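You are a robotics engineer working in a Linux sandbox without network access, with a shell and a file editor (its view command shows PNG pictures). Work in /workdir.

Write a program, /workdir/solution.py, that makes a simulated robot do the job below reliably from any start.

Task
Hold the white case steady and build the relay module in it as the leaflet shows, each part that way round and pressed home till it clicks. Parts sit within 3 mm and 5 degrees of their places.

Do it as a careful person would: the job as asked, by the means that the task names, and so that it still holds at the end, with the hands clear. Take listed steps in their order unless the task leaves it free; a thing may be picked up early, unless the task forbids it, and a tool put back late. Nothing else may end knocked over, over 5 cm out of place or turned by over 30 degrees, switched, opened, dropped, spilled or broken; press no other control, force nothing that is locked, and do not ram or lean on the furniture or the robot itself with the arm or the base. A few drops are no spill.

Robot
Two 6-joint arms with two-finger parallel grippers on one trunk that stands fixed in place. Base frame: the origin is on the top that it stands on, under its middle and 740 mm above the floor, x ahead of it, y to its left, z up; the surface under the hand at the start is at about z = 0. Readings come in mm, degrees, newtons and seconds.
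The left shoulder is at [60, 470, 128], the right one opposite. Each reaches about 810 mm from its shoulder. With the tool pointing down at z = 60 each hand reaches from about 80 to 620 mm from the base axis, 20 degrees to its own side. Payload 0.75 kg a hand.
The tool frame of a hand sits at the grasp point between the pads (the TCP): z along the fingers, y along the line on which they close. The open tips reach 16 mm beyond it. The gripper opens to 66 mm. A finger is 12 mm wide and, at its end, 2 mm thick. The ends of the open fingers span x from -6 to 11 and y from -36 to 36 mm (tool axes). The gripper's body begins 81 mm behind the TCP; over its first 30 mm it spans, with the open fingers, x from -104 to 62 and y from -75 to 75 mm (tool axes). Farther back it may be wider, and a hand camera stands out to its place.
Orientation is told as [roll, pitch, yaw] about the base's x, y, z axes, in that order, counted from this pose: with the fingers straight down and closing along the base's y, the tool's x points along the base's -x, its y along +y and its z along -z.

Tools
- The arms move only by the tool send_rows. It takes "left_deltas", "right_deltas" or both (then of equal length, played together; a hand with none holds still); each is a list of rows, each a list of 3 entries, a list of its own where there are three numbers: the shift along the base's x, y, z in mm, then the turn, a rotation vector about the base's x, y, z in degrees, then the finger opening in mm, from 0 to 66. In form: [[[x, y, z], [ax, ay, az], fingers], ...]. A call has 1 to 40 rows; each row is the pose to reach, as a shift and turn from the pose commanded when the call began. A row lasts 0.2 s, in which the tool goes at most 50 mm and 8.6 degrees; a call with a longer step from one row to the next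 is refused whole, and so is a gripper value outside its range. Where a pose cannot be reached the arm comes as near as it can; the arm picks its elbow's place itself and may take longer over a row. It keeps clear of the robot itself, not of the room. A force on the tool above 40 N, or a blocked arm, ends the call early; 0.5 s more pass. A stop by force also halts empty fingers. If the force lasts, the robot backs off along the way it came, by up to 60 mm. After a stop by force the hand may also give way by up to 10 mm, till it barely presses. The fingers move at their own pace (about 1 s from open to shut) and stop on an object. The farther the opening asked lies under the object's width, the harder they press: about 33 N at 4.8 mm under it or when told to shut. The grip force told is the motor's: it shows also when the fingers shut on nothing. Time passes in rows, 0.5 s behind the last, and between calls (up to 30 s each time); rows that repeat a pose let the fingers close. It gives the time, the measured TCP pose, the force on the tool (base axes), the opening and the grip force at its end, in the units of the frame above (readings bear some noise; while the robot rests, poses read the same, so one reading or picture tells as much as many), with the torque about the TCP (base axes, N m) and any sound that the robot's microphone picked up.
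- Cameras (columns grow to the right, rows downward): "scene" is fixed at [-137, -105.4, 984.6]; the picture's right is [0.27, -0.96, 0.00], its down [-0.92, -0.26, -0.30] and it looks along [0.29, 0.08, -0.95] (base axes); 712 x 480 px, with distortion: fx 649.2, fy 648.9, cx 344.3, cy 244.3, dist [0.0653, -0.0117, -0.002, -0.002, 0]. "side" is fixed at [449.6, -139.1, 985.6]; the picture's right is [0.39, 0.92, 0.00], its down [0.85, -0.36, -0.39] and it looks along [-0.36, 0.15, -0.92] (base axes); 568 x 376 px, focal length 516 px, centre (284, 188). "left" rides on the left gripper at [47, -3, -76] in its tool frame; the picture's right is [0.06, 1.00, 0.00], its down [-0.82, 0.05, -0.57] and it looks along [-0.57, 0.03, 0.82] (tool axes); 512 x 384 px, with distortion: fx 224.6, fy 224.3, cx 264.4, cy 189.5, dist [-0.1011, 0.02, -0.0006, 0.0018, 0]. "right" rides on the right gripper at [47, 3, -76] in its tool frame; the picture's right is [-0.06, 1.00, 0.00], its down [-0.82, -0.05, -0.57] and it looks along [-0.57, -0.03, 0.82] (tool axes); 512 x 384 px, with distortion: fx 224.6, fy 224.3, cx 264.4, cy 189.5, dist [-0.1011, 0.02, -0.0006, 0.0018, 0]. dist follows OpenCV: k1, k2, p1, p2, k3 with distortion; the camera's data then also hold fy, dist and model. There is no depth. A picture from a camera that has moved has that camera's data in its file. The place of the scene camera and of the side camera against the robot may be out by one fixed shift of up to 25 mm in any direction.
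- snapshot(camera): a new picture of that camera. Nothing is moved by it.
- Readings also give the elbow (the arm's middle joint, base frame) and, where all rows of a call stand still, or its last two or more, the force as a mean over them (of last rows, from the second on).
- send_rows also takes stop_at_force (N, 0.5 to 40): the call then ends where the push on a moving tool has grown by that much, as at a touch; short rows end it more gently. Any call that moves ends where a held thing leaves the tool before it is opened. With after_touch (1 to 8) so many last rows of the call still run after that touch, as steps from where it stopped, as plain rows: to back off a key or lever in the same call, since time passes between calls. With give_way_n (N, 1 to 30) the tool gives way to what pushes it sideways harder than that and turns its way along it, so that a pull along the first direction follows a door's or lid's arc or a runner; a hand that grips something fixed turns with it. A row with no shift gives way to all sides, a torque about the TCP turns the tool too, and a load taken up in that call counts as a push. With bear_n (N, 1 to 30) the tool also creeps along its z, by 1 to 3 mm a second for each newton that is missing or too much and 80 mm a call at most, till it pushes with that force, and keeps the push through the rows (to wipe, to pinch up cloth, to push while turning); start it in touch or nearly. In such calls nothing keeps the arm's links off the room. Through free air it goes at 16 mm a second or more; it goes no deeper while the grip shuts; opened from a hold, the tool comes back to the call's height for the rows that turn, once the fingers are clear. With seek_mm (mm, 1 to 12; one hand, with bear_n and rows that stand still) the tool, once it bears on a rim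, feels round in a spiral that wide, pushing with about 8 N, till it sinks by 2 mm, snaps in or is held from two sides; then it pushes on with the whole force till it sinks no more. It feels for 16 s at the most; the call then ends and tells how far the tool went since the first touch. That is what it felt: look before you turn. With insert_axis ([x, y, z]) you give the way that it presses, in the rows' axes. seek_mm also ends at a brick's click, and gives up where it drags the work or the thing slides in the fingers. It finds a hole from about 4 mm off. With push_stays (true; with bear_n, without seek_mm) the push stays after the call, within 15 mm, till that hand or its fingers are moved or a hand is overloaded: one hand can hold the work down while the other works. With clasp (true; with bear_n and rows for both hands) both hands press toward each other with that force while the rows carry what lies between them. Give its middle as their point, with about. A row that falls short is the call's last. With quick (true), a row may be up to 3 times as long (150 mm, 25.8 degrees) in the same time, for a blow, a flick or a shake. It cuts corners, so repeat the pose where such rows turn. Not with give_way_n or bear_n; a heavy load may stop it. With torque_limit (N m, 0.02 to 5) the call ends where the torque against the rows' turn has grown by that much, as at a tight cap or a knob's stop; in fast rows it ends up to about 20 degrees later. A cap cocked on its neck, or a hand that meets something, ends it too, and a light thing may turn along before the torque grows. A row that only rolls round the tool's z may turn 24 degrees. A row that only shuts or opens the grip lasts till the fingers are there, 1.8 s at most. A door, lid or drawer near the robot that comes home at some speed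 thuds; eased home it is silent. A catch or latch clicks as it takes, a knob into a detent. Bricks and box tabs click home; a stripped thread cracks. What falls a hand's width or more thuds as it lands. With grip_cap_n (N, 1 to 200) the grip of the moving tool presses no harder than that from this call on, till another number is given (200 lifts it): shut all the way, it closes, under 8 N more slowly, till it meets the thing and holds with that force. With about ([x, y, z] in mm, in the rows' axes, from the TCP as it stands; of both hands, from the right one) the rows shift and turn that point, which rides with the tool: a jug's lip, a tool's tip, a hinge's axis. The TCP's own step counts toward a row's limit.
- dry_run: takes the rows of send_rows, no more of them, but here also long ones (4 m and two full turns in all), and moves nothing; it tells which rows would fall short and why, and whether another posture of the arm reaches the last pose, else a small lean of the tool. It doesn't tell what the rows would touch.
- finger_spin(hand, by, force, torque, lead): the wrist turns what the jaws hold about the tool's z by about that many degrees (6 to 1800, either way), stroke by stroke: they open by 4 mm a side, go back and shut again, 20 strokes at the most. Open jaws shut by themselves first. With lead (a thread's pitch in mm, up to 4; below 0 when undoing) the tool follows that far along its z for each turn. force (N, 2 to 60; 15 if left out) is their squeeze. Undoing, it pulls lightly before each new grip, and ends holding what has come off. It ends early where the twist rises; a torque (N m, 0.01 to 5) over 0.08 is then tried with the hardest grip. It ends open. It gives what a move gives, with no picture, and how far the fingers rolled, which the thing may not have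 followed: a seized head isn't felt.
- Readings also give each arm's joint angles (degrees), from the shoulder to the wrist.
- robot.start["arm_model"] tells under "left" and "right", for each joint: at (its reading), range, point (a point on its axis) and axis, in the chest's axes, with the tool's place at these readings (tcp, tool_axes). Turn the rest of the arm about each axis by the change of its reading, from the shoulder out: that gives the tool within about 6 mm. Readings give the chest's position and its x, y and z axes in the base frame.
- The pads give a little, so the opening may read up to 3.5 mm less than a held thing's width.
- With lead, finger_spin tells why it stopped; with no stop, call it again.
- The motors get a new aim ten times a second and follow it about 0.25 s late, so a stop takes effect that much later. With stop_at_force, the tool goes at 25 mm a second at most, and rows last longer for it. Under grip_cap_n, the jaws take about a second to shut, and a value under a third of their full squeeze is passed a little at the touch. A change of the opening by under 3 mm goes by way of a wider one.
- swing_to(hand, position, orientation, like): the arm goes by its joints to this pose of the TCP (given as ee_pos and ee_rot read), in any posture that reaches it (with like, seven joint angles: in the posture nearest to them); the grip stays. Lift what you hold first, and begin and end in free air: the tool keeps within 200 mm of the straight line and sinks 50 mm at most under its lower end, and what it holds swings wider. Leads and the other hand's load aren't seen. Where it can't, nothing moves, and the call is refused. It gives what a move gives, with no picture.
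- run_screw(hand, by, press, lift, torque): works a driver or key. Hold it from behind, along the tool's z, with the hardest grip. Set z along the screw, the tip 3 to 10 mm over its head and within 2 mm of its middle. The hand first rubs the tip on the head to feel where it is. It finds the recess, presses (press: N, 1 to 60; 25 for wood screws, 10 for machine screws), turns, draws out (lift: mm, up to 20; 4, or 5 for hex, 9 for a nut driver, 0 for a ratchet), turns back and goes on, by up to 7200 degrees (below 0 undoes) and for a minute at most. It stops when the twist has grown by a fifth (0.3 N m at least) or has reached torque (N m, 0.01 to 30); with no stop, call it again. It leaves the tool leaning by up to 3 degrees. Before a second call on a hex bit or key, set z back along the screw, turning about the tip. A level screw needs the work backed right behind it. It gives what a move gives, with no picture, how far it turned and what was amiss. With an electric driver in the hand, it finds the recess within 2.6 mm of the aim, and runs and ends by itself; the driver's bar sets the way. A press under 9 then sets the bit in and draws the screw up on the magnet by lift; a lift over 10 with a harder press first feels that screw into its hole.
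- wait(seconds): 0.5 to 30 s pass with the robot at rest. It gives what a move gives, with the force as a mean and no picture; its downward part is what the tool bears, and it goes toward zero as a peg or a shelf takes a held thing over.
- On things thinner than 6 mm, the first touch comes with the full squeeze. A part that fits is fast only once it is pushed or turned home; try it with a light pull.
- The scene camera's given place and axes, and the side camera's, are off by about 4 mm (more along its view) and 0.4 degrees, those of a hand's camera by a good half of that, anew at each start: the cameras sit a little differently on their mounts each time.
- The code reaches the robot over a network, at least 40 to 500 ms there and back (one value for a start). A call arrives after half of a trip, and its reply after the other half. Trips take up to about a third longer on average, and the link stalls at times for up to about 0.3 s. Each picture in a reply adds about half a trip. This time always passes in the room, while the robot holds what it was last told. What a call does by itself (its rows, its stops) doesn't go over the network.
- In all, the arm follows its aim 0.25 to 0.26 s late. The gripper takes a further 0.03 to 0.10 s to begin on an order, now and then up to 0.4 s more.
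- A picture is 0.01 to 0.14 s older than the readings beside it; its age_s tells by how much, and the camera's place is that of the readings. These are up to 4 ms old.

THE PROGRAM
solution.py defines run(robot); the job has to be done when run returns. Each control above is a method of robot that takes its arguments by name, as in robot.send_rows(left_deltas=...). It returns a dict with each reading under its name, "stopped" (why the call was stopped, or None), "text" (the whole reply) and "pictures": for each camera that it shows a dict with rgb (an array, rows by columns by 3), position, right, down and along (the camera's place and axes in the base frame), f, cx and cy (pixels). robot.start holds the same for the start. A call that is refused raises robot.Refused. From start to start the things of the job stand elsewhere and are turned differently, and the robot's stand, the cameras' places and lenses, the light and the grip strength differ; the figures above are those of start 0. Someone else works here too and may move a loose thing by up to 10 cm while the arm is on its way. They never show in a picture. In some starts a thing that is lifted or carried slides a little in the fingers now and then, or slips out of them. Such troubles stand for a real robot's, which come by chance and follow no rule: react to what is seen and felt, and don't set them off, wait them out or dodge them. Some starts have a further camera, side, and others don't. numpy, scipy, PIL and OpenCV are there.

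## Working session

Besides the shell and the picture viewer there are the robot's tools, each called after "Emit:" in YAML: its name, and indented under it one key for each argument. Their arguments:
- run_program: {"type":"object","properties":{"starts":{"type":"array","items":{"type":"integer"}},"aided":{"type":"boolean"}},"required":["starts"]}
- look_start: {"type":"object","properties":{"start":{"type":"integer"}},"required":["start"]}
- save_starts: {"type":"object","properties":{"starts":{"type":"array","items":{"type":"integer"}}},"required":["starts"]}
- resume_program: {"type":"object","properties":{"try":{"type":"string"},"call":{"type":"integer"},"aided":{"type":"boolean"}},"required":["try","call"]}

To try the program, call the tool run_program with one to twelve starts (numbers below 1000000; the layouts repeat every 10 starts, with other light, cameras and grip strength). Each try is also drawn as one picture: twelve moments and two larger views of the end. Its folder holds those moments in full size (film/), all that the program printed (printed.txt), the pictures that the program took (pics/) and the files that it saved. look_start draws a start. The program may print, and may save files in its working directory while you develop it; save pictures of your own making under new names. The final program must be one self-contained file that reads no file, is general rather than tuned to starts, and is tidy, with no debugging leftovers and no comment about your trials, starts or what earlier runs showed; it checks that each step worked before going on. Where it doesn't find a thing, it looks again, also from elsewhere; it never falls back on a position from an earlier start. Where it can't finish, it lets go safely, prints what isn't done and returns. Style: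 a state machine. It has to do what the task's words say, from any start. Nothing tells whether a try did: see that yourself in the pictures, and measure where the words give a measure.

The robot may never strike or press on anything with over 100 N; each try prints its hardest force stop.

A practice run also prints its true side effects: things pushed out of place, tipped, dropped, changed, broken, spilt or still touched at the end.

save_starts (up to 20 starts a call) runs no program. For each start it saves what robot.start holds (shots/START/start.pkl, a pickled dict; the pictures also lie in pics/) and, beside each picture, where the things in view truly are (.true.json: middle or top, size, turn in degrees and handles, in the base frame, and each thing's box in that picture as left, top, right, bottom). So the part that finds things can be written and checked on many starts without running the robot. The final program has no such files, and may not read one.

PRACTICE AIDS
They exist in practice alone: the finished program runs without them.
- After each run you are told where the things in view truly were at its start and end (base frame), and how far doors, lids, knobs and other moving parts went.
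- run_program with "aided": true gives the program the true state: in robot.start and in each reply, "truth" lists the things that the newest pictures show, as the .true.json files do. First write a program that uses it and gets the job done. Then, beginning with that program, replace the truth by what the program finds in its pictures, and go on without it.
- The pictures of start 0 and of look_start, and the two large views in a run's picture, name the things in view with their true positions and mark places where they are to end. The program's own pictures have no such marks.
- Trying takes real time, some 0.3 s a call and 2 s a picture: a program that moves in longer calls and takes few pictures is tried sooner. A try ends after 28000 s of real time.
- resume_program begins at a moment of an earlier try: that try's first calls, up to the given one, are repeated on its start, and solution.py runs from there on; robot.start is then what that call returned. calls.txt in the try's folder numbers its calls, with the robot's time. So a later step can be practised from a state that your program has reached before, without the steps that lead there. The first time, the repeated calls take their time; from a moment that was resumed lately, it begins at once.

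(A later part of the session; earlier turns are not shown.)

```bash
cd /workdir; cat src/h_job.py
```

```text
# ----------------------------------------------------------------------------
# The bench: what is where, how the arms get about, and how things are found.
# ----------------------------------------------------------------------------

OTHER = {'left': 'right', 'right': 'left'}
REST_POSES = {'left': pointing((285, 300, 215), -45), 'right': pointing((230, -290, 230), 45)}
LOOKOUT_HEIGHT = 150.0
SCAN = [np.array([x, y], float) for x in (190, 60, -60, 300) for y in (0, -150, 170, -300, 310)]
TABLE = (150, 0), (260, 420)
# How far off a guess may be: in mm and degrees, and in pixels.
WIDE = ([4, 4, 6, 2.5, 2.5, 2], 22)
NEAR = ([3, 3, 3, 1.5, 1.5, 1.5], 14)
STEADY = ([1.5, 1.5, 1.5, 0.2, 0.2, 0.5], 9)
CLOSE = ([1.2, 1.2, 1.2, 0.7, 0.7, 0.7], 7)
JUST_TAKEN = ([0.6, 0.3, 0.8, 0.3, 0.6, 0.3], 6)
HELD_STILL = ([0.15, 0.1, 0.15, 0.1, 0.2, 0.1], 4)
HELD_LOOSE = ([3, 0.2, 5, 0.3, 6, 0.3], 22)
ALL_YAWS = np.arange(0, 360, 12.0)
LOOKALIKES = {'plug': (90, 180, 270), 'orange': (), 'blue': (), 'converter': (), 'fuse': ()}
GOOD_FIT, GOOD_FIND = 0.5, 0.42
SURE_FIND = {'plug': 0.58, 'hood': 0.62, 'tray': 0.5}


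class Missing(Trouble):
    """A thing is not where it should be."""

    def __init__(self, thing):
        super().__init__(f'the {thing.name} is not where it was')
        self.thing = thing


class Moved(Trouble):
    """A thing was found near where it should be."""

    def __init__(self, thing):
        super().__init__(f'the {thing.name} has moved')
        self.thing = thing


class Bench:
    def __init__(self, robot):
        self.link = Link(robot)
        self.arms = self.link.arms
        self.chart = Chart(self.arms)
        self.things = {kind: Thing(kind, kind) for kind in ('tray', 'case', 'board', 'hood', 'leaflet', 'rails')}
        self.case, self.tray = self.things['case'], self.things['tray']
        for name, (x, y) in TRAY_PLACES.items():
            self.things[name] = Thing(name, name.split()[0], shift(x, y, 5), self.tray)
        self.plugs = [Thing(f'plug {k + 1}', 'plug') for k in range(4)]
        self.things.update({plug.name: plug for plug in self.plugs})
        self.hold = self.berth = None

    @property
    def holder(self):
        return self.hold and self.arms[self.hold.hand]

    def lost(self):
        return [thing for thing in self.things.values()
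                if (thing.place is None or thing.astray) and thing.kind not in ('leaflet', 'rails')]

    def known(self):
        return [thing for thing in self.things.values() if thing.root().place is not None]

    def load(self, arm):
        return next((thing for thing in self.things.values() if thing.host is arm), None)

    def loads(self):
        return [thing for thing in self.things.values() if isinstance(thing.host, Arm)]

    def group(self, thing):
        """The shapes of a thing and of all that sits in it, with their places in its frame."""
        parts = [part for part in self.things.values() if part.host is thing]
        return [(thing.shape, np.eye(4))] + [(part.shape, part.place) for part in parts]

    # -- getting about ---------------------------------------------------------

    def load_balls(self, arm):
        return self.load(arm).balls() if self.load(arm) else NO_BALLS

    def boxes(self, without=()):
        return [box for thing in self.known() if thing not in without and not isinstance(thing.host, Arm)
                for box in thing.boxes()]

    def room(self, arm, opening=None):
        other = self.arms[OTHER[arm.hand]]
        others = arm_balls(other.hand, other.joints, np.r_[hand_balls(other.gap), self.load_balls(other)])
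        return Room(arm.hand, hand_balls(max(arm.gap, opening or 0)), self.boxes(), others + [0, 0, 0, ARM_GAP],
                    self.load_balls(arm))

    def try_to_go(self, arm, pose):
        """Takes the hand to a pose in free air, if there is a free way; an empty hand opens."""
        goal, opening = reachable(arm.hand, pose), None if self.load(arm) else OPEN
        path = None if goal is None else self.room(arm, opening).route(arm.joints, goal)
        if path is not None:
            arm.travel(path, opening)
        return path is not None

    def go(self, arm, pose):
        if not self.try_to_go(arm, pose):
            raise Blocked(f'no free way for the {arm.hand} arm')

    def rest(self, arm):
        if norm(step_between(arm.pose, REST_POSES[arm.hand])) > 30:
            self.go(arm, REST_POSES[arm.hand])

    def leave(self, arm, height):
        """Takes the hand up; where something is in the way there, to wherever it has more room."""
        room = self.room(arm)
        upward = postures_for(arm.hand, [above(arm.pose, rise) for rise in np.arange(6, height, 6)], arm.joints)
        gaps = room.clearance([arm.joints, *upward])
        if gaps.min() > min(gaps[0], 12) - 2:
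            arm.rise(height)
        elif len(path := room.way_out(arm.joints)) > 1:
            arm.follow(spaced(path), speed=10)

    def lookout(self, arm, point, height=LOOKOUT_HEIGHT):
        """A roomy pose, near the arm's posture, from which its camera sees a point on the table."""
        room, best = self.room(arm, None if self.load(arm) else OPEN), (-np.inf, None)
        for yaw, pitch in itertools.product(range(-180, 180, 20), (10, -10, -25)):
            pose = pointing((*point, 10), yaw, pitch) @ shift(15, 0, -height)
            joints = reachable(arm.hand, pose)
            if joints is not None and joints[4] > 20:
                gap = room.clearance(joints)[0]
                score = min(gap, 50) - 0.1 * abs(joints[5]) - 0.03 * norm(joints - arm.joints) + 0.3 * pitch
                best = max(best, (score if gap > 20 else -np.inf, pose), key=lambda pair: pair[0])
        return best[1]

    # -- looking ---------------------------------------------------------------

    def snapshot(self, camera):
        return View(self.link.call('snapshot', camera=camera)['pictures'][camera])

    def overviews(self):
        """A new view from each fixed camera."""
        views = {camera: self.snapshot(camera) for camera in self.link.fixed_cameras}
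        for camera, view in views.items():
            view.eye = Eye(self.chart, camera, view.given)
        return list(views.values())

    def look(self, arm):
        view = self.snapshot(arm.hand)
        view.eye = Eye(self.chart, arm.hand, view.given, arm)
        view.fingers = [(shape, inverse(arm.mount)) for shape in finger_shapes(arm.gap)]
        return view

    def calibrate(self, arm):
        """Finds how the hand's camera sits against the open fingers."""
        view = self.snapshot(arm.hand)
        arm.given_mount = inverse(arm.read_pose) @ view.given
        tips, roots = finger_shapes(arm.gap)
        guess = inverse(arm.given_mount)
        found = fit(view, [(tips, np.eye(4))], guess, [2, 2, 3, 0.25, 0.25, 0.25], [(roots, guess)],
                    pivot=arm.given_mount, reach=14)
        arm.mount = inverse(found.pose) if found.support > 0.7 else arm.given_mount
        return found.support > 0.7

    def measure(self, view, thing, level, guess=None):
        """Fits a thing near where it is expected."""
        camera, arm, (doubt, reach) = inverse(view.pose), view.eye.arm, level
        others = [(other.shape, camera @ other.pose(arm)) for other in self.known()
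                  if thing not in (other, other.host) and other.shape and other.kind != 'leaflet']
        guess = camera @ (thing.pose(arm) if guess is None else guess)
        pivot = inverse(thing.place) @ PAD if isinstance(thing.host, Arm) else None
        found = fit(view, self.group(thing), guess, doubt, others, pivot, camera[:3, 2], reach)
        if reach > 10 and pivot is None:
            found = fit(view, self.group(thing), found.pose, CLOSE[0], others, up=camera[:3, 2], reach=CLOSE[1])
        found.seen = view.pose @ found.pose
        return found

    def colours(self, view):
        if view.colours is None:
            loads = [(load.shape, inverse(view.pose) @ load.pose()) for load in self.loads()]
            balls = [arm_balls(arm.hand, arm.joints, hand_balls(arm.gap))
                     for arm in self.arms.values() if arm is not view.eye.arm]
            view.colours = Colours(view, loads, np.concatenate([POST_BALLS, *balls]))
        return view.colours

    def rate(self, view, thing, guess):
        """Fits a thing near a guess, and tells how well edges and colours bear that out."""
        found = self.measure(view, thing, WIDE, guess)
        pattern = pattern_of(self.group(thing), inverse(found.pose)[:3, 3], -thing.floor, 400)
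        found.quality = min(found.support, 1.2) * self.colours(view).scores(pattern, found.pose)[0]
        return found

    def rate_all_ways(self, view, thing, guess):
        """The best fit among the ways round in which a thing looks much alike."""
        found = [self.rate(view, thing, guess)]
        if found[0].quality > 0.2:
            level = upright(*found[0].seen[:2, 3], guess[2, 3], yaw_of(found[0].seen))
            found += [self.rate(view, thing, level @ turn(z=angle)) for angle in LOOKALIKES.get(thing.kind, (180,))]
        return max(found, key=lambda one: one.quality)

    def is_taken(self, thing, pose):
        """Whether another thing is known to lie there."""
        centre = np.r_[apply(pose, [*thing.shape.middle[:2], 6]), 0.0]
        boxes = [box for other in self.known() if other.root() is not thing and other.kind != 'rails'
                 and not isinstance(other.host, Arm) for box in other.boxes()]
        return box_gaps(centre[None], boxes)[0] < 6

    def search(self, view, thing, middle, reach, yaws=ALL_YAWS, count=3):
        """The likeliest places of a thing that lies on the table, the best first."""
        guesses = candidates(self.colours(view), self.group(thing), shift(z=thing.floor), middle, reach, yaws, count)
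        guesses = [(score, pose) for score, pose in guesses if not self.is_taken(thing, pose)]
        rate = self.rate_all_ways if yaws is ALL_YAWS else self.rate
        found = [rate(view, thing, pose) for score, pose in guesses if score > max(0.5, guesses[0][0] - 0.25)]
        return sorted(found, key=lambda one: -one.quality)

    def note(self, view, thing, found, charted=True):
        """Takes a fit for true."""
        arm = view.eye.arm
        if isinstance(thing.host, Arm):
            thing.place = arm.mount @ found.pose
        elif thing.host:
            thing.place = inverse(thing.host.pose(arm)) @ view.pose @ found.pose
        else:
            sighting = Sighting(view, found.pose)
            if charted:
                self.chart.add(thing, sighting)
            if arm:
                thing.seen[arm] = sighting

    def track(self, view, thing, level):
        """Follows a thing that should be very near where it was last seen."""
        found = self.measure(view, thing, level)
        if found.support < GOOD_FIT and level is not WIDE:
            found = self.measure(view, thing, WIDE)
        if found.support < GOOD_FIT:
            raise Missing(thing)
        self.note(view, thing, found, charted=False)

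    def watch(self, view, part, level=HELD_STILL):
        """Follows a held part, which can only slide and tip between the pads."""
        found, slid = self.measure(view, part, level), False
        if found.support < 0.55:
            loose = self.measure(view, part, HELD_LOOSE)
            slid = loose.support > max(found.support + 0.2, GOOD_FIT)
            found = loose if slid else found
        if slid or level is not HELD_STILL:
            self.note(view, part, found)
        return found

    def spot(self, view, thing):
        """Finds a thing again that should lie about where it was."""
        pose, is_plug = thing.pose(), thing.kind == 'plug'
        found = [(self.rate_all_ways if is_plug else self.rate)(view, thing, pose)]
        if found[0].quality < 0.62:
            yaws = ALL_YAWS if is_plug else yaw_of(pose) + np.arange(-24, 25, 8)
            found += self.search(view, thing, pose[:2, 3], 40, yaws, 2)
        best = max(found, key=lambda one: one.quality)
        if best.quality < (0.6 if best.support > 0.65 else 1) * GOOD_FIND:
            raise Missing(thing)
        self.note(view, thing, best)

    def look_round(self, things, point):
        """Looks round a point with the nearer free hand, for things of one kind."""
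        nearer_first = sorted(self.arms.values(), key=lambda arm: norm(shoulder(arm.hand)[:2] - point))
        for arm in sorted(nearer_first, key=lambda arm: bool(self.load(arm))):
            pose = self.lookout(arm, point)
            if pose is not None and self.try_to_go(arm, pose):
                view, things, sure = self.look(arm), list(things), SURE_FIND.get(things[0].kind, GOOD_FIND)
                for found in self.search(view, things[0], point, 130, count=5 + len(things)):
                    if things and found.quality > sure and not self.is_taken(things[0], found.seen):
                        self.note(view, things.pop(0), found)
                return

    def find(self, things, views):
        """Finds things of one kind by a hand's camera: where the fixed cameras suggest, else all over the table."""
        points = [(0.5, thing.pose()[:2, 3]) for thing in things if thing.place is not None]
        for thing in things:
            thing.put(None, None)
        hints = [(found, view) for view in views
                 for found in self.search(view, things[0], *TABLE, count=3 + len(things))]
        points += [(found.quality, found.seen[:2, 3]) for found, _ in hints] + [(0.25, spot) for spot in SCAN]
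        tried = []
        for point in [point for quality, point in sorted(points, key=lambda pair: -pair[0]) if quality >= 0.25]:
            left = [thing for thing in things if thing.place is None]
            covered = tried + [thing.place[:2, 3] for thing in things if thing not in left]
            if left and all(norm(point - other) > 35 for other in covered):
                tried.append(point)
                self.look_round(left, point)
        for thing, view in itertools.product(things, views):
            if thing.place is None:
                raise Trouble(f'the {thing.name} is nowhere to be seen')
            for found in [found for found, source in hints if source is view]:
                error = step_between(thing.pose(), view.pose @ found.pose)
                is_same = norm(error[:2]) < 20 + norm(thing.shape.high) / 2 and norm(error[3:]) < 15
                if is_same and found.quality > GOOD_FIND:
                    self.chart.confirm(thing, Sighting(view, found.pose))
                    break

    def find_leaflet(self, views):
        leaflet = self.things['leaflet']
        found = [(found, view) for view in views
                 for found in self.search(view, leaflet, (450, 0), (170, 220), np.arange(-132, -47, 6.0))]
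        best, view = max(found, key=lambda pair: pair[0].quality, default=(None, None))
        if best and best.quality > GOOD_FIND:
            self.note(view, leaflet, best)
        return leaflet.place is not None
```

```bash
cd /workdir; cat src/i_plan.py
```

```text
# ----------------------------------------------------------------------------
# Planning: the grasps and holds that leave both arms most room.
# ----------------------------------------------------------------------------

STANDOFF = 50.0
PLUG_PUSHES = (6, 9, 12, 15, 18, 21)
ROOMY, ENOUGH = 16.0, 5.0
CASE_SHIFTS = [(0, 0)] + [(r * np.cos(a), r * np.sin(a)) for r in (18, 33, 50, 68, 86)
                          for a in np.radians([0, -30, 30, -60, 60, -90, 90, 180])]
FEET = np.array([[0.0, 0, 0], [60, 470, 0], [60, -470, 0]])
CASE_TURNS = (0, -10, 10, -19, 19)
PINCH_LEANS = (-24, -36, 24, 32, 0)
SPARE_SPOTS = [(x, y) for x in (90, 140, 40, 190, 290) for y in (-130, -180, -230, -280, 130, 180, 230)]


def viewpoint(grasp):
    """Where the hand first looks at what it is going to grasp."""
    return above(grasp @ shift(z=-45), 18)


def way_in(grasp):
    return [grasp, above(grasp, STANDOFF), viewpoint(grasp)]


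@dataclass
class Option:
    """One way for a hand to take a part or to hold the case."""
    score: float
    hand: str
    grip: Grip
    grasp: np.ndarray
    thing: Thing
    balls: np.ndarray    # the room that the arm takes meanwhile


@dataclass
class Plan:
    score: float = 0.0
    take: Option = None
    hold: Option = None


def best_first(options):
    return sorted(options, key=lambda option: -option.score)


def paired(takes, holds):
    """The take and the hold that leave most room, also between the two arms."""
    best, takes = Plan(), best_first(takes)[:24]
    for hold in best_first(holds):
        for take in itertools.takewhile(lambda take: take.score * hold.score / ROOMY > best.score, takes):
            gap = min(1.5 * (ball_gaps(take.balls, hold.balls).min() + 2 - ARM_GAP), ROOMY)
            best = best_first([best, Plan(take.score * hold.score * gap / ROOMY ** 2, take, hold)])[0]
    return best


@contextmanager
def supposing(thing, place, host=None):
    """Lets a thing lie elsewhere, in thought."""
    real = thing.host, thing.place
    thing.host, thing.place = host, place
    try:
        yield
    finally:
        thing.host, thing.place = real


class Planner(Bench):
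    def __init__(self, robot):
        super().__init__(robot)
        self.spurned, self.latest = [], None

    def times_spurned(self, grasp):
        return sum(np.allclose(grasp, other) for other in self.spurned)

    def weigh(self, hand, grip, thing, choices, shared=None, force=None):
        """Scores choices of (grasp, cost, poses that it needs) by their least gap; fingers need less than the rest.

        The first so many poses are shared with the other arm; a force is made in the first one.
        """
        solved = [(grasp, cost, poses, postures) for grasp, cost, poses in choices
                  if len(postures := postures_for(hand, poses)) == len(poses)]
        if not solved:
            return []
        grasps, costs, poses, postures = map(np.array, zip(*solved))
        room, finger = Room(hand, HAND_BALLS, self.boxes([thing])), np.r_[TIP_BALLS, ROOT_BALLS]
        fingers = np.r_[both_fingers(finger, grip.width), both_fingers(finger, grip.opening)]
        balls, weights = placed(poses, fingers), np.where(fingers[:, 2] > -20, 8, 3)
        gaps = np.minimum(box_gaps(balls, room.boxes), ball_gaps(balls, room.balls) - 3) * weights
        to_limits = np.minimum(postures - JOINT_LOW, JOINT_HIGH - postures).min(axis=2)
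        slack = np.minimum(np.abs(postures[..., 4]) - 8, to_limits - 3)
        clear = room.clearance(postures.reshape(-1, 6)).reshape(slack.shape)
        scores = np.min([gaps.min(axis=2), 2.5 * slack, clear], axis=(0, 2)).clip(0, ROOMY)
        scores *= 1 - costs - 0.012 * np.maximum(60 - postures[:, 0, 2], 0)
        options = []
        for score, grasp, joints in zip(scores, grasps, postures):
            if score > 0:
                aims = [] if force is None else [joints[0] + bend(hand, joints[0], force)]
                taken = arm_balls(hand, [*joints[:shared], *aims], hand_balls(grip.opening)).reshape(-1, 4)
                taken = taken[np.linalg.norm(taken[:, :2] - self.case.pose()[:2, 3], axis=1) < 280]
                score *= 0.4 ** self.times_spurned(grasp)
                options.append(Option(score, hand, grip, grasp, thing, taken))
        return best_first(options)

    def leeway(self, option):
        """How freely the robot, which keeps its hands off its own feet, lets a hand take a thing where it lies."""
        arm, pose, opening = self.arms[option.hand], option.thing.pose() @ option.grasp, option.grip.opening
        balls = placed(pose, hand_balls(opening))
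        gap = min(box_gaps(balls, BASE_PLATES).min(), ball_gaps(balls, POST_BALLS[:2]).min() - 4)
        inward = unit(min(FEET - pose[:3, 3] * [1, 1, 0], key=norm)) + DOWN / 2
        for margin, share in ((8, 1.0), (3, 0.5), (0, 0.2)):
            if gap > margin + 26 or (gap > margin and arm.may_reach(shift(*margin * inward) @ pose, opening)):
                return share
        return 0.0

    def allowed(self, options):
        """The options that the robot allows, scored by their leeway, until enough of them have full leeway."""
        found, free = [], 0
        for option in best_first(options):
            share = self.leeway(option) if free < 12 else 0.0
            option.score, free = share * option.score, free + (share == 1)
            found += [option] * (share > 0)
        return best_first(found)

    def push(self, step):
        """The force that a step needs sideways."""
        return PLUG_PUSHES[3] * self.case.pose()[:3, :3] @ step.axis if step.is_sideways else None

    def takes(self, step, part=None):
        """Ways to bring a part home."""
        grip, case = GRIPS[step.kind], self.case.pose()
        before = case @ step.short_of_home(step.depth + 8)
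        in_hand = part is not None and isinstance(part.host, Arm)
        choices = [(grasp, cost, [case @ step.home @ grasp, before @ grasp, above(before @ grasp, 35)]
                    + (way_in(part.pose() @ grasp) if part and not in_hand else []))
                   for grasp, cost in ([(inverse(part.place), 0)] if in_hand else grip.grasps())]
        options = self.weigh(step.hand, grip, part, choices, force=self.push(step))
        return self.allowed(options) if part and not in_hand and part.root() is not self.case else options

    def picks(self, part):
        """Ways for either hand to take a part, only to lay it elsewhere."""
        grip = GRIPS[part.kind]
        choices = [(grasp, cost, way_in(part.pose() @ grasp)) for grasp, cost in grip.grasps()]
        return self.allowed([option for hand in HANDS for option in self.weigh(hand, grip, part, choices)])[:6]

    def ear_holds(self, hand, *places, force=None):
        grip = GRIPS[hand + ' ear']
        choices = [(grasp, cost / 3, [pose for place in places for pose in way_in(place @ grasp)])
                   for grasp, cost in grip.grasps()]
        return self.weigh(hand, grip, self.case, choices, 1, force)

    def holds(self, step):
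        return self.ear_holds(OTHER[step.hand], self.case.pose(), force=-self.push(step) if step.is_sideways else None)

    def best_plan(self, step, parts):
        """The best plan for a step; the present hold is kept where it will do."""
        takes = [take for part in parts for take in self.takes(step, part)]
        if self.hold and self.hold.hand != step.hand and not step.is_sideways:
            plan = paired(takes, [self.hold])
            if plan.score > 0.6 * self.hold.score:
                return plan
        return paired(takes, self.holds(step)) if takes else Plan()

    def is_clear(self, thing, margin):
        """Whether a thing, with what sits in it, keeps a margin from all else."""
        own = [other for other in self.known() if other.root() is thing]
        balls = np.concatenate([placed(other.pose() @ inverse(other.place), other.balls()) for other in own])
        fixed = np.r_[POST_BALLS, BASE_BALLS]
        return min(box_gaps(balls, BASE_PLATES + self.boxes(own)).min(), ball_gaps(balls, fixed).min()) > margin

    def room_for(self, steps, floor=0.0):
        """The least score that the case's place allows the steps; it stops counting at a floor."""
        least = ROOMY
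        for step in steps:
            takes = self.takes(step) if least > floor else []
            least = min(least, paired(takes, self.holds(step)).score if takes and takes[0].score > floor else 0)
        return least

    def roomier_place(self, steps):
        """A place for the case near its first one where the steps have more room, and a hold to slide it there."""
        here, best, most = self.case.pose(), None, max(1.5 * self.room_for(steps), ENOUGH / 2)
        places = [stepped(self.berth, np.array([x, y, 0, 0, 0, yaw])) for x, y in CASE_SHIFTS for yaw in CASE_TURNS]
        for place in sorted(places, key=lambda place: norm(step_between(here, place) * [1, 1, 1, 1, 1, 1.8])):
            if best and most > ENOUGH * (1.2 if self.is_astray(place) else 2):
                continue
            with supposing(self.case, place):
                score = self.room_for(steps, most) if self.is_clear(self.case, 10) else 0
            if score > most and (hold := self.sliding_hold(place)):
                best, most = (place, hold), 1.2 * score
        return best

    def sliding_hold(self, place):
        holds = [hold for hand in HANDS for hold in self.ear_holds(hand, self.case.pose(), place)]
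        return best_first(holds)[0] if holds else None

    def is_astray(self, place):
        """Whether a place is too far from the case's first one to leave the case there."""
        step = step_between(self.berth, place)
        return norm(step[:2]) > 37 or abs(step[5]) > 23

    def way_back(self):
        """A free place for the case, nearer to its first one, and a hold to slide it there."""
        for share in (0.15, 0.3, 0.0, 0.45):
            place = stepped(self.berth, share * step_between(self.berth, self.case.pose()))
            with supposing(self.case, place):
                is_free = self.is_clear(self.case, 5)
            if is_free and (hold := self.sliding_hold(place)):
                return place, hold
        return None

    def way_clear(self, plug):
        """A place to draw a plug to that is hemmed in, and a hold to pinch it by.

        The pinch takes what lies farthest from the robot's nearest foot, or else the plug's two ends.
        """
        here = plug.pose()
        outward = unit(min(here[:3, 3] - FEET, key=norm)) @ here[:3, :3]
        facing = np.degrees(np.arctan2(outward[1], outward[0]))
        grips = [Grip(24, 46, out * outward[:2], 1.5, (facing, facing + 180), PINCH_LEANS, 12) for out in (3, 6, 9, 12)]
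        grips.append(Grip(26, 38, (0, 0), 1.5, (0, 180), PINCH_LEANS, 12))
        for length, angle in itertools.product((65, 45, 25), (0, -40, 40, -80, 80)):
            place, holds = here @ shift(*apply(turn(z=angle), length * outward)), []
            with supposing(plug, place):
                is_free = self.is_clear(plug, length / 3)
            for hand, grip in itertools.product(HANDS, grips * bool(is_free)):
                choices = [(grasp, cost + 0.05 * norm(grip.middle), way_in(here @ grasp) + way_in(place @ grasp))
                           for grasp, cost in grip.grasps()]
                holds += self.weigh(hand, grip, plug, choices)
            if holds := self.allowed(holds):
                return place, holds[0]
        return None

    def free_places(self, part):
        """Where a part may be laid, as host and place, spot by spot: a plug on the fitted hood, or on the table."""
        hood, here, yaws = self.things['hood'], part.pose(), range(0, 360, 30)
        if part.kind == 'plug' and hood.host is self.case and not any(plug.host is hood for plug in self.plugs):
            yield [(hood, upright(-22, 0, hood.shape.high[2], yaw)) for yaw in yaws]
        for spot in sorted(SPARE_SPOTS, key=lambda spot: norm(here[:2, 3] - spot)):
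            places = []
            for place in [upright(*spot, 0, yaw_of(here) + yaw) for yaw in yaws]:
                with supposing(part, place):
                    places += [(None, place)] * bool(self.is_clear(part, 30))
            yield places

    def laying(self, pick, host, place):
        """The score for laying a part down with the grasp that took it."""
        part = pick.thing
        with supposing(part, place, host):
            options = self.weigh(pick.hand, pick.grip, part, [(pick.grasp, 0, way_in(part.pose() @ pick.grasp))])
        return options[0].score if options else 0.0

    def spare_place(self, part):
        """A place where the hand can lay what it holds."""
        pick = Option(ROOMY, part.host.hand, GRIPS[part.kind], inverse(part.place), part, NO_BALLS)
        for places in self.free_places(part):
            best = max(places, key=lambda place: self.laying(pick, *place), default=None)
            if best and self.laying(pick, *best) > ENOUGH:
                return best
        raise Trouble(f'there is no room to lay the {part.name} down')

    def handier_place(self, step, parts, score):
        """A way to take one of the parts, the most awkward first, and a place from which it is easier to bring home."""
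        holds, most, best = self.holds(step), 1.5 * score, None
        for picks in sorted(filter(None, map(self.picks, parts)), key=lambda picks: picks[0].score):
            part = picks[0].thing
            for places in self.free_places(part):
                for host, place in places:
                    with supposing(part, place, host):
                        onward = paired(self.takes(step, part), holds).score
                    for pick in picks if onward > most else []:
                        score = onward * pick.score * self.laying(pick, host, place) / ROOMY ** 2
                        if score > most:
                            most, best = score, (pick, host, place)
                if best and most > 0.3 * picks[0].score * self.room_for([step]) / ROOMY:
                    break
            if best:
                return best
        return None
```

```bash
cd /workdir; cat src/j_work.py src/k_job.py
```

```text
# ----------------------------------------------------------------------------
# The handwork: taking hold, lining up, pressing home and letting go.
# ----------------------------------------------------------------------------

DOWN_PUSHES, SEEK_PUSH = (6, 10, 14), 16


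def squared(place, planned):
    """A place in the hand, as the pads correct it: centred between them, and flat on both."""
    x, _, z, _, pitch, _ = to_twist(inverse(PAD) @ place @ inverse(planned) @ PAD)
    return PAD @ shift(x, 0, z) @ turn(y=pitch) @ inverse(PAD) @ planned


class Worker(Planner):
    def sight(self, arm, thing, grasp):
        """Looks at a thing that the hand is about to grasp, and makes sure that it still lies there."""
        root, planned = thing.root(), thing.pose()
        self.go(arm, viewpoint(planned @ grasp))
        self.spot(self.look(arm), root)
        if norm(step_between(planned, thing.pose())) > 15:
            raise Moved(root)

    def grasp(self, option):
        """Shuts the fingers on a thing, by sight."""
        arm, thing, grip, grasp = self.arms[option.hand], option.thing, option.grip, option.grasp
        self.latest = option
        self.sight(arm, thing, grasp)
        height = thing.shape.high[2] - grip.tips_z + 7
        arm.slide(above(thing.pose(arm) @ grasp, height), grip.opening)
        view = self.look(arm)
        self.track(view, thing.root(), NEAR)
        if thing.host:
            self.track(view, thing, STEADY)
        arm.settle(above(thing.pose(arm) @ grasp, height), 1.5, tries=2)
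        arm.slide(above(thing.pose(arm) @ grasp, 1.0), speed=8)
        arm.settle(thing.pose(arm) @ grasp, 0.8, tries=3)
        arm.check(arm.grip(0))
        if not grip.is_met_by(arm.gap):
            self.let_go(arm, grip)
            raise Missing(thing)

    def let_go(self, arm, grip):
        arm.relax()
        arm.grip(grip.opening)
        arm.rise(STANDOFF)

    def hold_case(self, hold):
        self.grasp(hold)
        self.hold = hold

    def free_case(self):
        hold, self.hold = self.hold, None
        if hold:
            self.let_go(self.arms[hold.hand], hold.grip)

    def draw(self, hold, place):
        """Draws a thing that the fingers hold over the table, and lets go of it."""
        arm, thing = self.arms[hold.hand], hold.thing
        grasp = inverse(thing.pose()) @ arm.pose
        goal = place @ grasp
        arm.slide(goal, speed=4, free=False)
        for _ in range(3):
            lag = step_between(arm.pose, goal) * [1, 1, 0, 0, 0, 1]
            arm.aim_at(stepped(arm.aim, 0.7 * lag), speed=3, rest=1, free=False)
        reached = arm.pose @ inverse(grasp)
        thing.put(None, upright(*reached[:2, 3], 0, yaw_of(reached)))
        self.let_go(arm, hold.grip)
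        self.spot(self.look(arm), thing)

    def pick(self, take):
        arm, part = self.arms[take.hand], take.thing
        self.grasp(take)
        part.put(arm, squared(inverse(arm.pose) @ part.pose(arm), inverse(take.grasp)))
        arm.slide(above(arm.pose, 12), speed=5)
        self.leave(arm, STANDOFF - 12)
        self.watch(self.look(arm), part, JUST_TAKEN)

    def lay(self, part, host, place):
        """Sets a held part down, on the table or on another thing."""
        arm = part.host

        def goal(height):
            return above((host.pose(arm) if host else np.eye(4)) @ place @ inverse(part.place), height)

        self.go(arm, goal(STANDOFF))
        view = self.look(arm)
        self.watch(view, part)
        if host:
            self.spot(view, host.root())
        arm.slide(goal(7))
        arm.settle(goal(6), 1.5, tries=2)
        arm.slide(goal(-2), speed=3, free=False)
        part.put(host, place)
        part.floor = 0.0
        self.let_go(arm, GRIPS[part.kind])

    def aligned(self, step, part, gap):
        """The tool's pose with the held part so far short of its home."""
        return above(self.case.pose(part.host), -0.6 * step.is_sideways) @ step.short_of_home(gap) @ inverse(part.place)

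    def offset(self, step, part):
        """Where the held part is from its home: along the way in, across it, and turned."""
        error = step_between(step.home, inverse(self.case.pose(part.host)) @ part.pose())
        along = error[:3] @ step.axis
        return -along, error[:3] - along * step.axis, error[3:]

    def push_axis(self, step):
        return self.case.pose(self.arms[step.hand])[:3, :3] @ step.axis

    def preview(self, step, grasp):
        """Sights the case with the empty hand, from where it will hold a part that hides it."""
        arm, before = self.arms[step.hand], step.short_of_home(step.depth + 3) @ grasp
        self.go(arm, above(self.case.pose() @ before, 40))
        self.spot(self.look(arm), self.case)
        arm.slide(above(self.case.pose(arm) @ before, 12))
        self.track(self.look(arm), self.case, NEAR)

    def keep_in_sight(self, step, part):
        """Follows the held part, and the case as far as the part leaves it in sight."""
        view = self.look(part.host)
        self.watch(view, part)
        if not step.hides_case:
            return self.track(view, self.case, STEADY)
        found = self.measure(view, self.case, STEADY)
        if found.count > 60 and found.support > GOOD_FIT:
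            self.note(view, self.case, found, charted=False)

    def line_up(self, step, part):
        arm = part.host
        self.go(arm, above(self.aligned(step, part, step.depth + 8), 35))
        view = self.look(arm)
        self.watch(view, part)
        if not step.hides_case:
            self.spot(view, self.case)
        arm.slide(self.aligned(step, part, step.depth + 8), speed=10)
        for tolerance in (0.7, 0.7, 0.7, 0.9, 0.9, 1.2, 1.2, 1.6):
            self.keep_in_sight(step, part)
            gap, across, turned = self.offset(step, part)
            if gap < step.depth + 4.5 and norm(across) < tolerance and norm(turned) < 1.5 * tolerance:
                return
            arm.settle(self.aligned(step, part, step.depth + 3), 0.5, self.push_axis(step), tries=3)
        raise Trouble(f'the {part.name} would not line up')

    def press_down(self, step, part, has_clicked):
        """Presses a part that is lined up; where it sits on a rim, the hand feels round for the way in."""
        arm, axis, is_out = part.host, self.push_axis(step), self.offset(step, part)[0] > 3
        if is_out:
            arm.slide(self.aligned(step, part, 1.0), speed=3, free=False)
        for push in DOWN_PUSHES:
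            if has_clicked() or (push > DOWN_PUSHES[0] and self.offset(step, part)[0] > step.depth - 2):
                break
            aim = arm.aim_to_push(self.aligned(step, part, 0), push * axis)
            arm.check(arm.aim_at(aim, speed=4, rest=1, free=False))
        if is_out and not has_clicked():
            arm.play([arm.aim] * 3, free=False, bear_n=SEEK_PUSH, seek_mm=4, insert_axis=axis.tolist())

    def press_sideways(self, step, part, has_clicked):
        """Pushes a plug in, ever harder, while the other hand pushes back as hard."""
        arm, holder = part.host, self.holder
        stand, first = holder.joints, self.case.pose(arm)
        if self.offset(step, part)[0] > 6:
            arm.slide(self.aligned(step, part, 5.0), speed=3, free=False)
        for push in PLUG_PUSHES:
            self.keep_in_sight(step, part)
            gap, across, turned = self.offset(step, part)
            is_off = norm(across) > 4 or norm(turned) > 6 or (gap > 5.5 and abs(across[2] + 0.3) > 2.5)
            if has_clicked() or is_off or norm(step_between(first, self.case.pose(arm))) > 18:
                break
            force = push * self.push_axis(step)
            self.link.ramp({arm: arm.aim_to_push(self.aligned(step, part, max(gap - 2, 0)), force + 0.7 * DOWN),
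                            holder: holder.aim_to_stand(stand, -force, part.pose()[:3, 3])})
        self.link.ramp({arm: arm.aim_to_stand(arm.joints), holder: holder.aim_to_stand(holder.joints)}, speed=8)
        self.keep_in_sight(step, part)

    def looks_seated(self, arm, step, part):
        """Looks whether a part that was let go sits in its place."""
        view = self.look(arm)
        self.track(view, self.case, NEAR)
        found = self.measure(view, part, CLOSE)
        error = step_between(self.case.pose(arm) @ step.home, found.seen)
        return found.support < GOOD_FIT or (norm(error[:3]) < 3 and norm(error[3:]) < 5)

    def is_near_home(self, step, part, margin):
        if self.case.place is None or part.kind != step.kind:
            return False
        gap, across, _ = self.offset(step, part)
        return -margin < gap < step.depth + margin / 2 and norm(across) < margin

    def retreat(self, arm, step):
        """Takes a hand away from whatever it touches; a part that has not gone home is drawn out again."""
        part = self.load(arm)
        arm.relax()
        if not part:
            arm.grip(min(arm.gap + 14, OPEN))
        elif self.is_near_home(step, part, 25):
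            axis = (part.pose() @ inverse(step.home))[:3, :3] @ step.axis
            goal = shift(*axis * -(step.depth + 8)) @ arm.pose
            arm.slide(goal, speed=4, free=False)
            arm.settle(goal, 2.0, tries=3)
        self.leave(arm, min(STANDOFF, 130 - arm.pose[2, 3]))
# ----------------------------------------------------------------------------
# The job, as a state machine.
# ----------------------------------------------------------------------------

State = Enum('State', 'SURVEY FIND CHOOSE MAKE_ROOM RELAY SET_DOWN HOLD PICK ALIGN PRESS RELEASE RECOVER FINISH END')
TRIES_A_STEP = 10
REPEATS = 10


class Job(Worker):
    """Each state is a method that does its work, checks it, and returns the next state."""

    def __init__(self, robot):
        super().__init__(robot)
        self.state, self.step, self.plan, self.target = State.SURVEY, STEPS[0], Plan(), None
        self.done, self.pops_before = {}, {}
        self.tries = self.misfits = self.slides = self.relays = self.repeats = self.clicks_before = 0
        self.trouble = self.last_place = None

    def run(self):
        while self.state is not State.END:
            try:
                self.state = getattr(self, 'on_' + self.state.name.lower())()
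            except Trouble as trouble:
                print(f'{self.state.name}: {trouble}')
                self.tries, self.trouble = self.tries + 1, trouble
                self.spurn(trouble)
                self.state = State.END if self.tries > TRIES_A_STEP + 4 else State.RECOVER
        undone = [step.name for step in STEPS if step.name not in self.done]
        undone += ['a part that came loose again'] * self.is_any_loose()
        print('Not done: ' + ', '.join(undone) if undone else 'The module is built.')

    @property
    def part(self):
        return self.plan.take.thing

    def spurn(self, trouble):
        """Marks the grasps that have led to a trouble, so that the next plan prefers others."""
        if self.state in (State.ALIGN, State.PRESS) and (isinstance(trouble, Blocked) or self.misfits > 1):
            self.spurned += [self.plan.take.grasp, self.plan.hold.grasp]
        elif self.latest and isinstance(trouble, Blocked):
            self.spurned += [self.latest.grasp]
        self.latest = None

    def has_clicked(self):
        """Whether the part has clicked; a latch that lets go and takes again also clicks."""
        clicks, pops = self.link.clicks - self.clicks_before, self.link.pops - self.pops_before[self.step.name]
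        return clicks > pops or (clicks > 0 and self.offset(self.step, self.part)[0] < 3)

    def is_any_loose(self):
        return self.link.clicks - self.link.pops < len(self.done)

    def next_step(self):
        """The leaflet's next step; but first any part within reach that may have come loose since it was pressed."""
        done, pops = STEPS[:len(self.done)], self.link.pops if self.is_any_loose() else 0
        within_reach = list(itertools.dropwhile(lambda step: step.kind != 'hood', done)) or done[::-1]
        doubtful = [step for step in within_reach if self.pops_before[step.name] < pops]
        if doubtful and self.repeats < REPEATS and not self.loads():
            return doubtful[0]
        return next(iter(STEPS[len(done):]), None)

    def parts_for(self, step):
        """The parts that would do for a step."""
        part = self.done.get(step.name) or self.load(self.arms[step.hand]) or self.things.get(step.name)
        spare = [plug for plug in self.plugs if plug not in self.done.values()]
        return [part] if part else [plug for plug in spare if plug.host] or spare

    def remedy(self, step, parts, score):
        """A state that would make a tight step roomier, and its target; that is None where nothing would help."""
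        room = self.room_for([step])
        if room < ENOUGH / (1 + self.slides) and self.slides < 4:
            alike = [other for other in STEPS if other.kind == step.kind and other.name not in self.done]
            if slide := self.roomier_place(alike or [step]) or self.roomier_place([step]):
                return State.MAKE_ROOM, slide
        if room <= (2 + self.relays) * score or parts[0].host is self.case:
            return None, None
        relay = self.handier_place(step, parts, score) if self.relays < 4 else None
        score, parts = (relay[0].score, [relay[0].thing]) if relay else (score, parts)
        if step.kind == 'plug' and score < ENOUGH / 2 and self.slides < 6:
            for slide in filter(None, (self.way_clear(plug) for plug in parts if plug.host is None)):
                if slide[1].score > 2 * score:
                    return State.MAKE_ROOM, slide
        return State.RELAY, relay

    def follow_case(self):
        """The case's berth is where it stood at first, or where someone else has put it since."""
        here = self.case.pose().copy()
        if self.berth is None or (self.last_place is not None and norm((here - self.last_place)[:2, 3]) > 25):
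            self.berth = here
        self.last_place = here

    def clear_hands(self):
        for arm in sorted(self.arms.values(), key=lambda arm: arm is self.holder):
            if arm is self.holder:
                self.free_case()
            self.rest(arm)

    def on_survey(self):
        for arm in self.arms.values():
            self.rest(arm)
            self.calibrate(arm)
        return State.FIND

    def on_find(self):
        """Finds whatever has no known place."""
        self.clear_hands()
        views = self.overviews()
        if self.things['leaflet'].place is None and not self.find_leaflet(views):
            self.find_leaflet([self.look(arm) for arm in self.arms.values()])
        for kind in dict.fromkeys(thing.kind for thing in self.lost()):
            self.find([thing for thing in self.lost() if thing.kind == kind], views)
        board, rails = self.things['board'], self.things['rails']
        if rails.place is None:
            rails.put(None, above(board.pose(), -board.floor))
        return State.CHOOSE

    def on_choose(self):
        if self.tries > TRIES_A_STEP:
            return State.FINISH
        if self.lost():
            return State.FIND
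        step = self.step = self.next_step()
        if step is None:
            return State.FINISH
        self.follow_case()
        parts = self.parts_for(step)
        self.plan = self.best_plan(step, parts)
        is_badly_held = self.misfits > 2 or self.plan.score < ENOUGH / 3
        if any(is_badly_held or part.host.hand != step.hand for part in self.loads()):
            return State.SET_DOWN
        if self.plan.score < ENOUGH and not isinstance(parts[0].host, Arm):
            remedy, self.target = self.remedy(step, parts, self.plan.score)
            if self.target:
                return remedy
        if self.plan.take:
            return State.HOLD
        if step.name in self.done:
            self.pops_before[step.name] = self.link.pops
        raise Trouble(f'there is no room to put the {step.name} in')

    def on_make_room(self):
        place, hold = self.target
        self.clear_hands()
        self.slides += 1
        self.grasp(hold)
        self.last_place = None
        self.draw(hold, place)
        return State.CHOOSE

    def on_relay(self):
        pick, host, place = self.target
        self.clear_hands()
        self.pick(pick)
        self.relays += 1
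        self.lay(pick.thing, host, place)
        return State.CHOOSE

    def on_set_down(self):
        """Lays a part that is badly held on the table, to take it afresh."""
        self.clear_hands()
        for part in self.loads():
            self.lay(part, *self.spare_place(part))
        self.misfits = 0
        return State.CHOOSE

    def on_hold(self):
        if self.plan.hold is not self.hold:
            self.clear_hands()
            self.hold_case(self.plan.hold)
        return State.PICK

    def on_pick(self):
        step, part = self.step, self.part
        self.clicks_before, self.pops_before[step.name] = self.link.clicks, self.link.pops
        self.repeats += step.name in self.done
        if part.host is self.case:
            self.grasp(self.plan.take)
            part.put(self.arms[step.hand], inverse(self.arms[step.hand].pose) @ part.pose(self.arms[step.hand]))
            return State.PRESS
        if not isinstance(part.host, Arm):
            if step.hides_case:
                self.preview(step, self.plan.take.grasp)
            self.pick(self.plan.take)
        return State.ALIGN

    def on_align(self):
        self.line_up(self.step, self.part)
        return State.PRESS

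    def on_press(self):
        step, part = self.step, self.part
        (self.press_sideways if step.is_sideways else self.press_down)(step, part, self.has_clicked)
        if not (self.has_clicked() or step.name in self.done):
            self.misfits += 1
            raise Trouble(f'the {part.name} did not click home')
        return State.RELEASE

    def on_release(self):
        step, part, arm, is_new = self.step, self.part, self.part.host, self.step.name not in self.done
        part.put(self.case, step.home)
        self.done[step.name] = part
        self.tries = self.misfits = self.slides = self.relays = 0
        self.spurned = []
        self.let_go(arm, GRIPS[step.kind])
        if not self.looks_seated(arm, step, part) and is_new:
            print(f'the {part.name} does not seem to sit right')
            self.pops_before[step.name] = -1
        return State.CHOOSE

    def on_recover(self):
        """Takes stock after a trouble: what is still held, and what has to be looked for."""
        self.link.call('wait', seconds=1)
        for arm in self.arms.values():
            part = self.load(arm)
            if part and arm.gap < GRIPS[part.kind].width / 2:
                if self.is_near_home(self.step, part, 3):
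                    part.put(self.case, self.step.short_of_home(self.offset(self.step, part)[0]))
                else:
                    part.fall()
            elif part and self.done.get(self.step.name) is part:
                return State.RELEASE
        for arm in self.arms.values():
            if arm is not self.holder:
                self.retreat(arm, self.step)
        if self.hold and (self.times_spurned(self.hold.grasp) or not self.hold.grip.is_met_by(self.holder.gap)):
            self.clear_hands()
        if isinstance(self.trouble, Missing):
            thing = self.trouble.thing
            (thing.root() if self.tries % 2 or thing.host is self.case else thing).astray = True
        return State.CHOOSE

    def on_finish(self):
        if self.loads():
            return State.SET_DOWN
        self.clear_hands()
        if self.berth is None or self.case in self.lost() or not self.is_astray(self.case.pose()) or self.slides > 5:
            return State.END
        self.target = self.way_back()
        return State.MAKE_ROOM if self.target else State.END


def run(robot):
    Job(robot).run()
```

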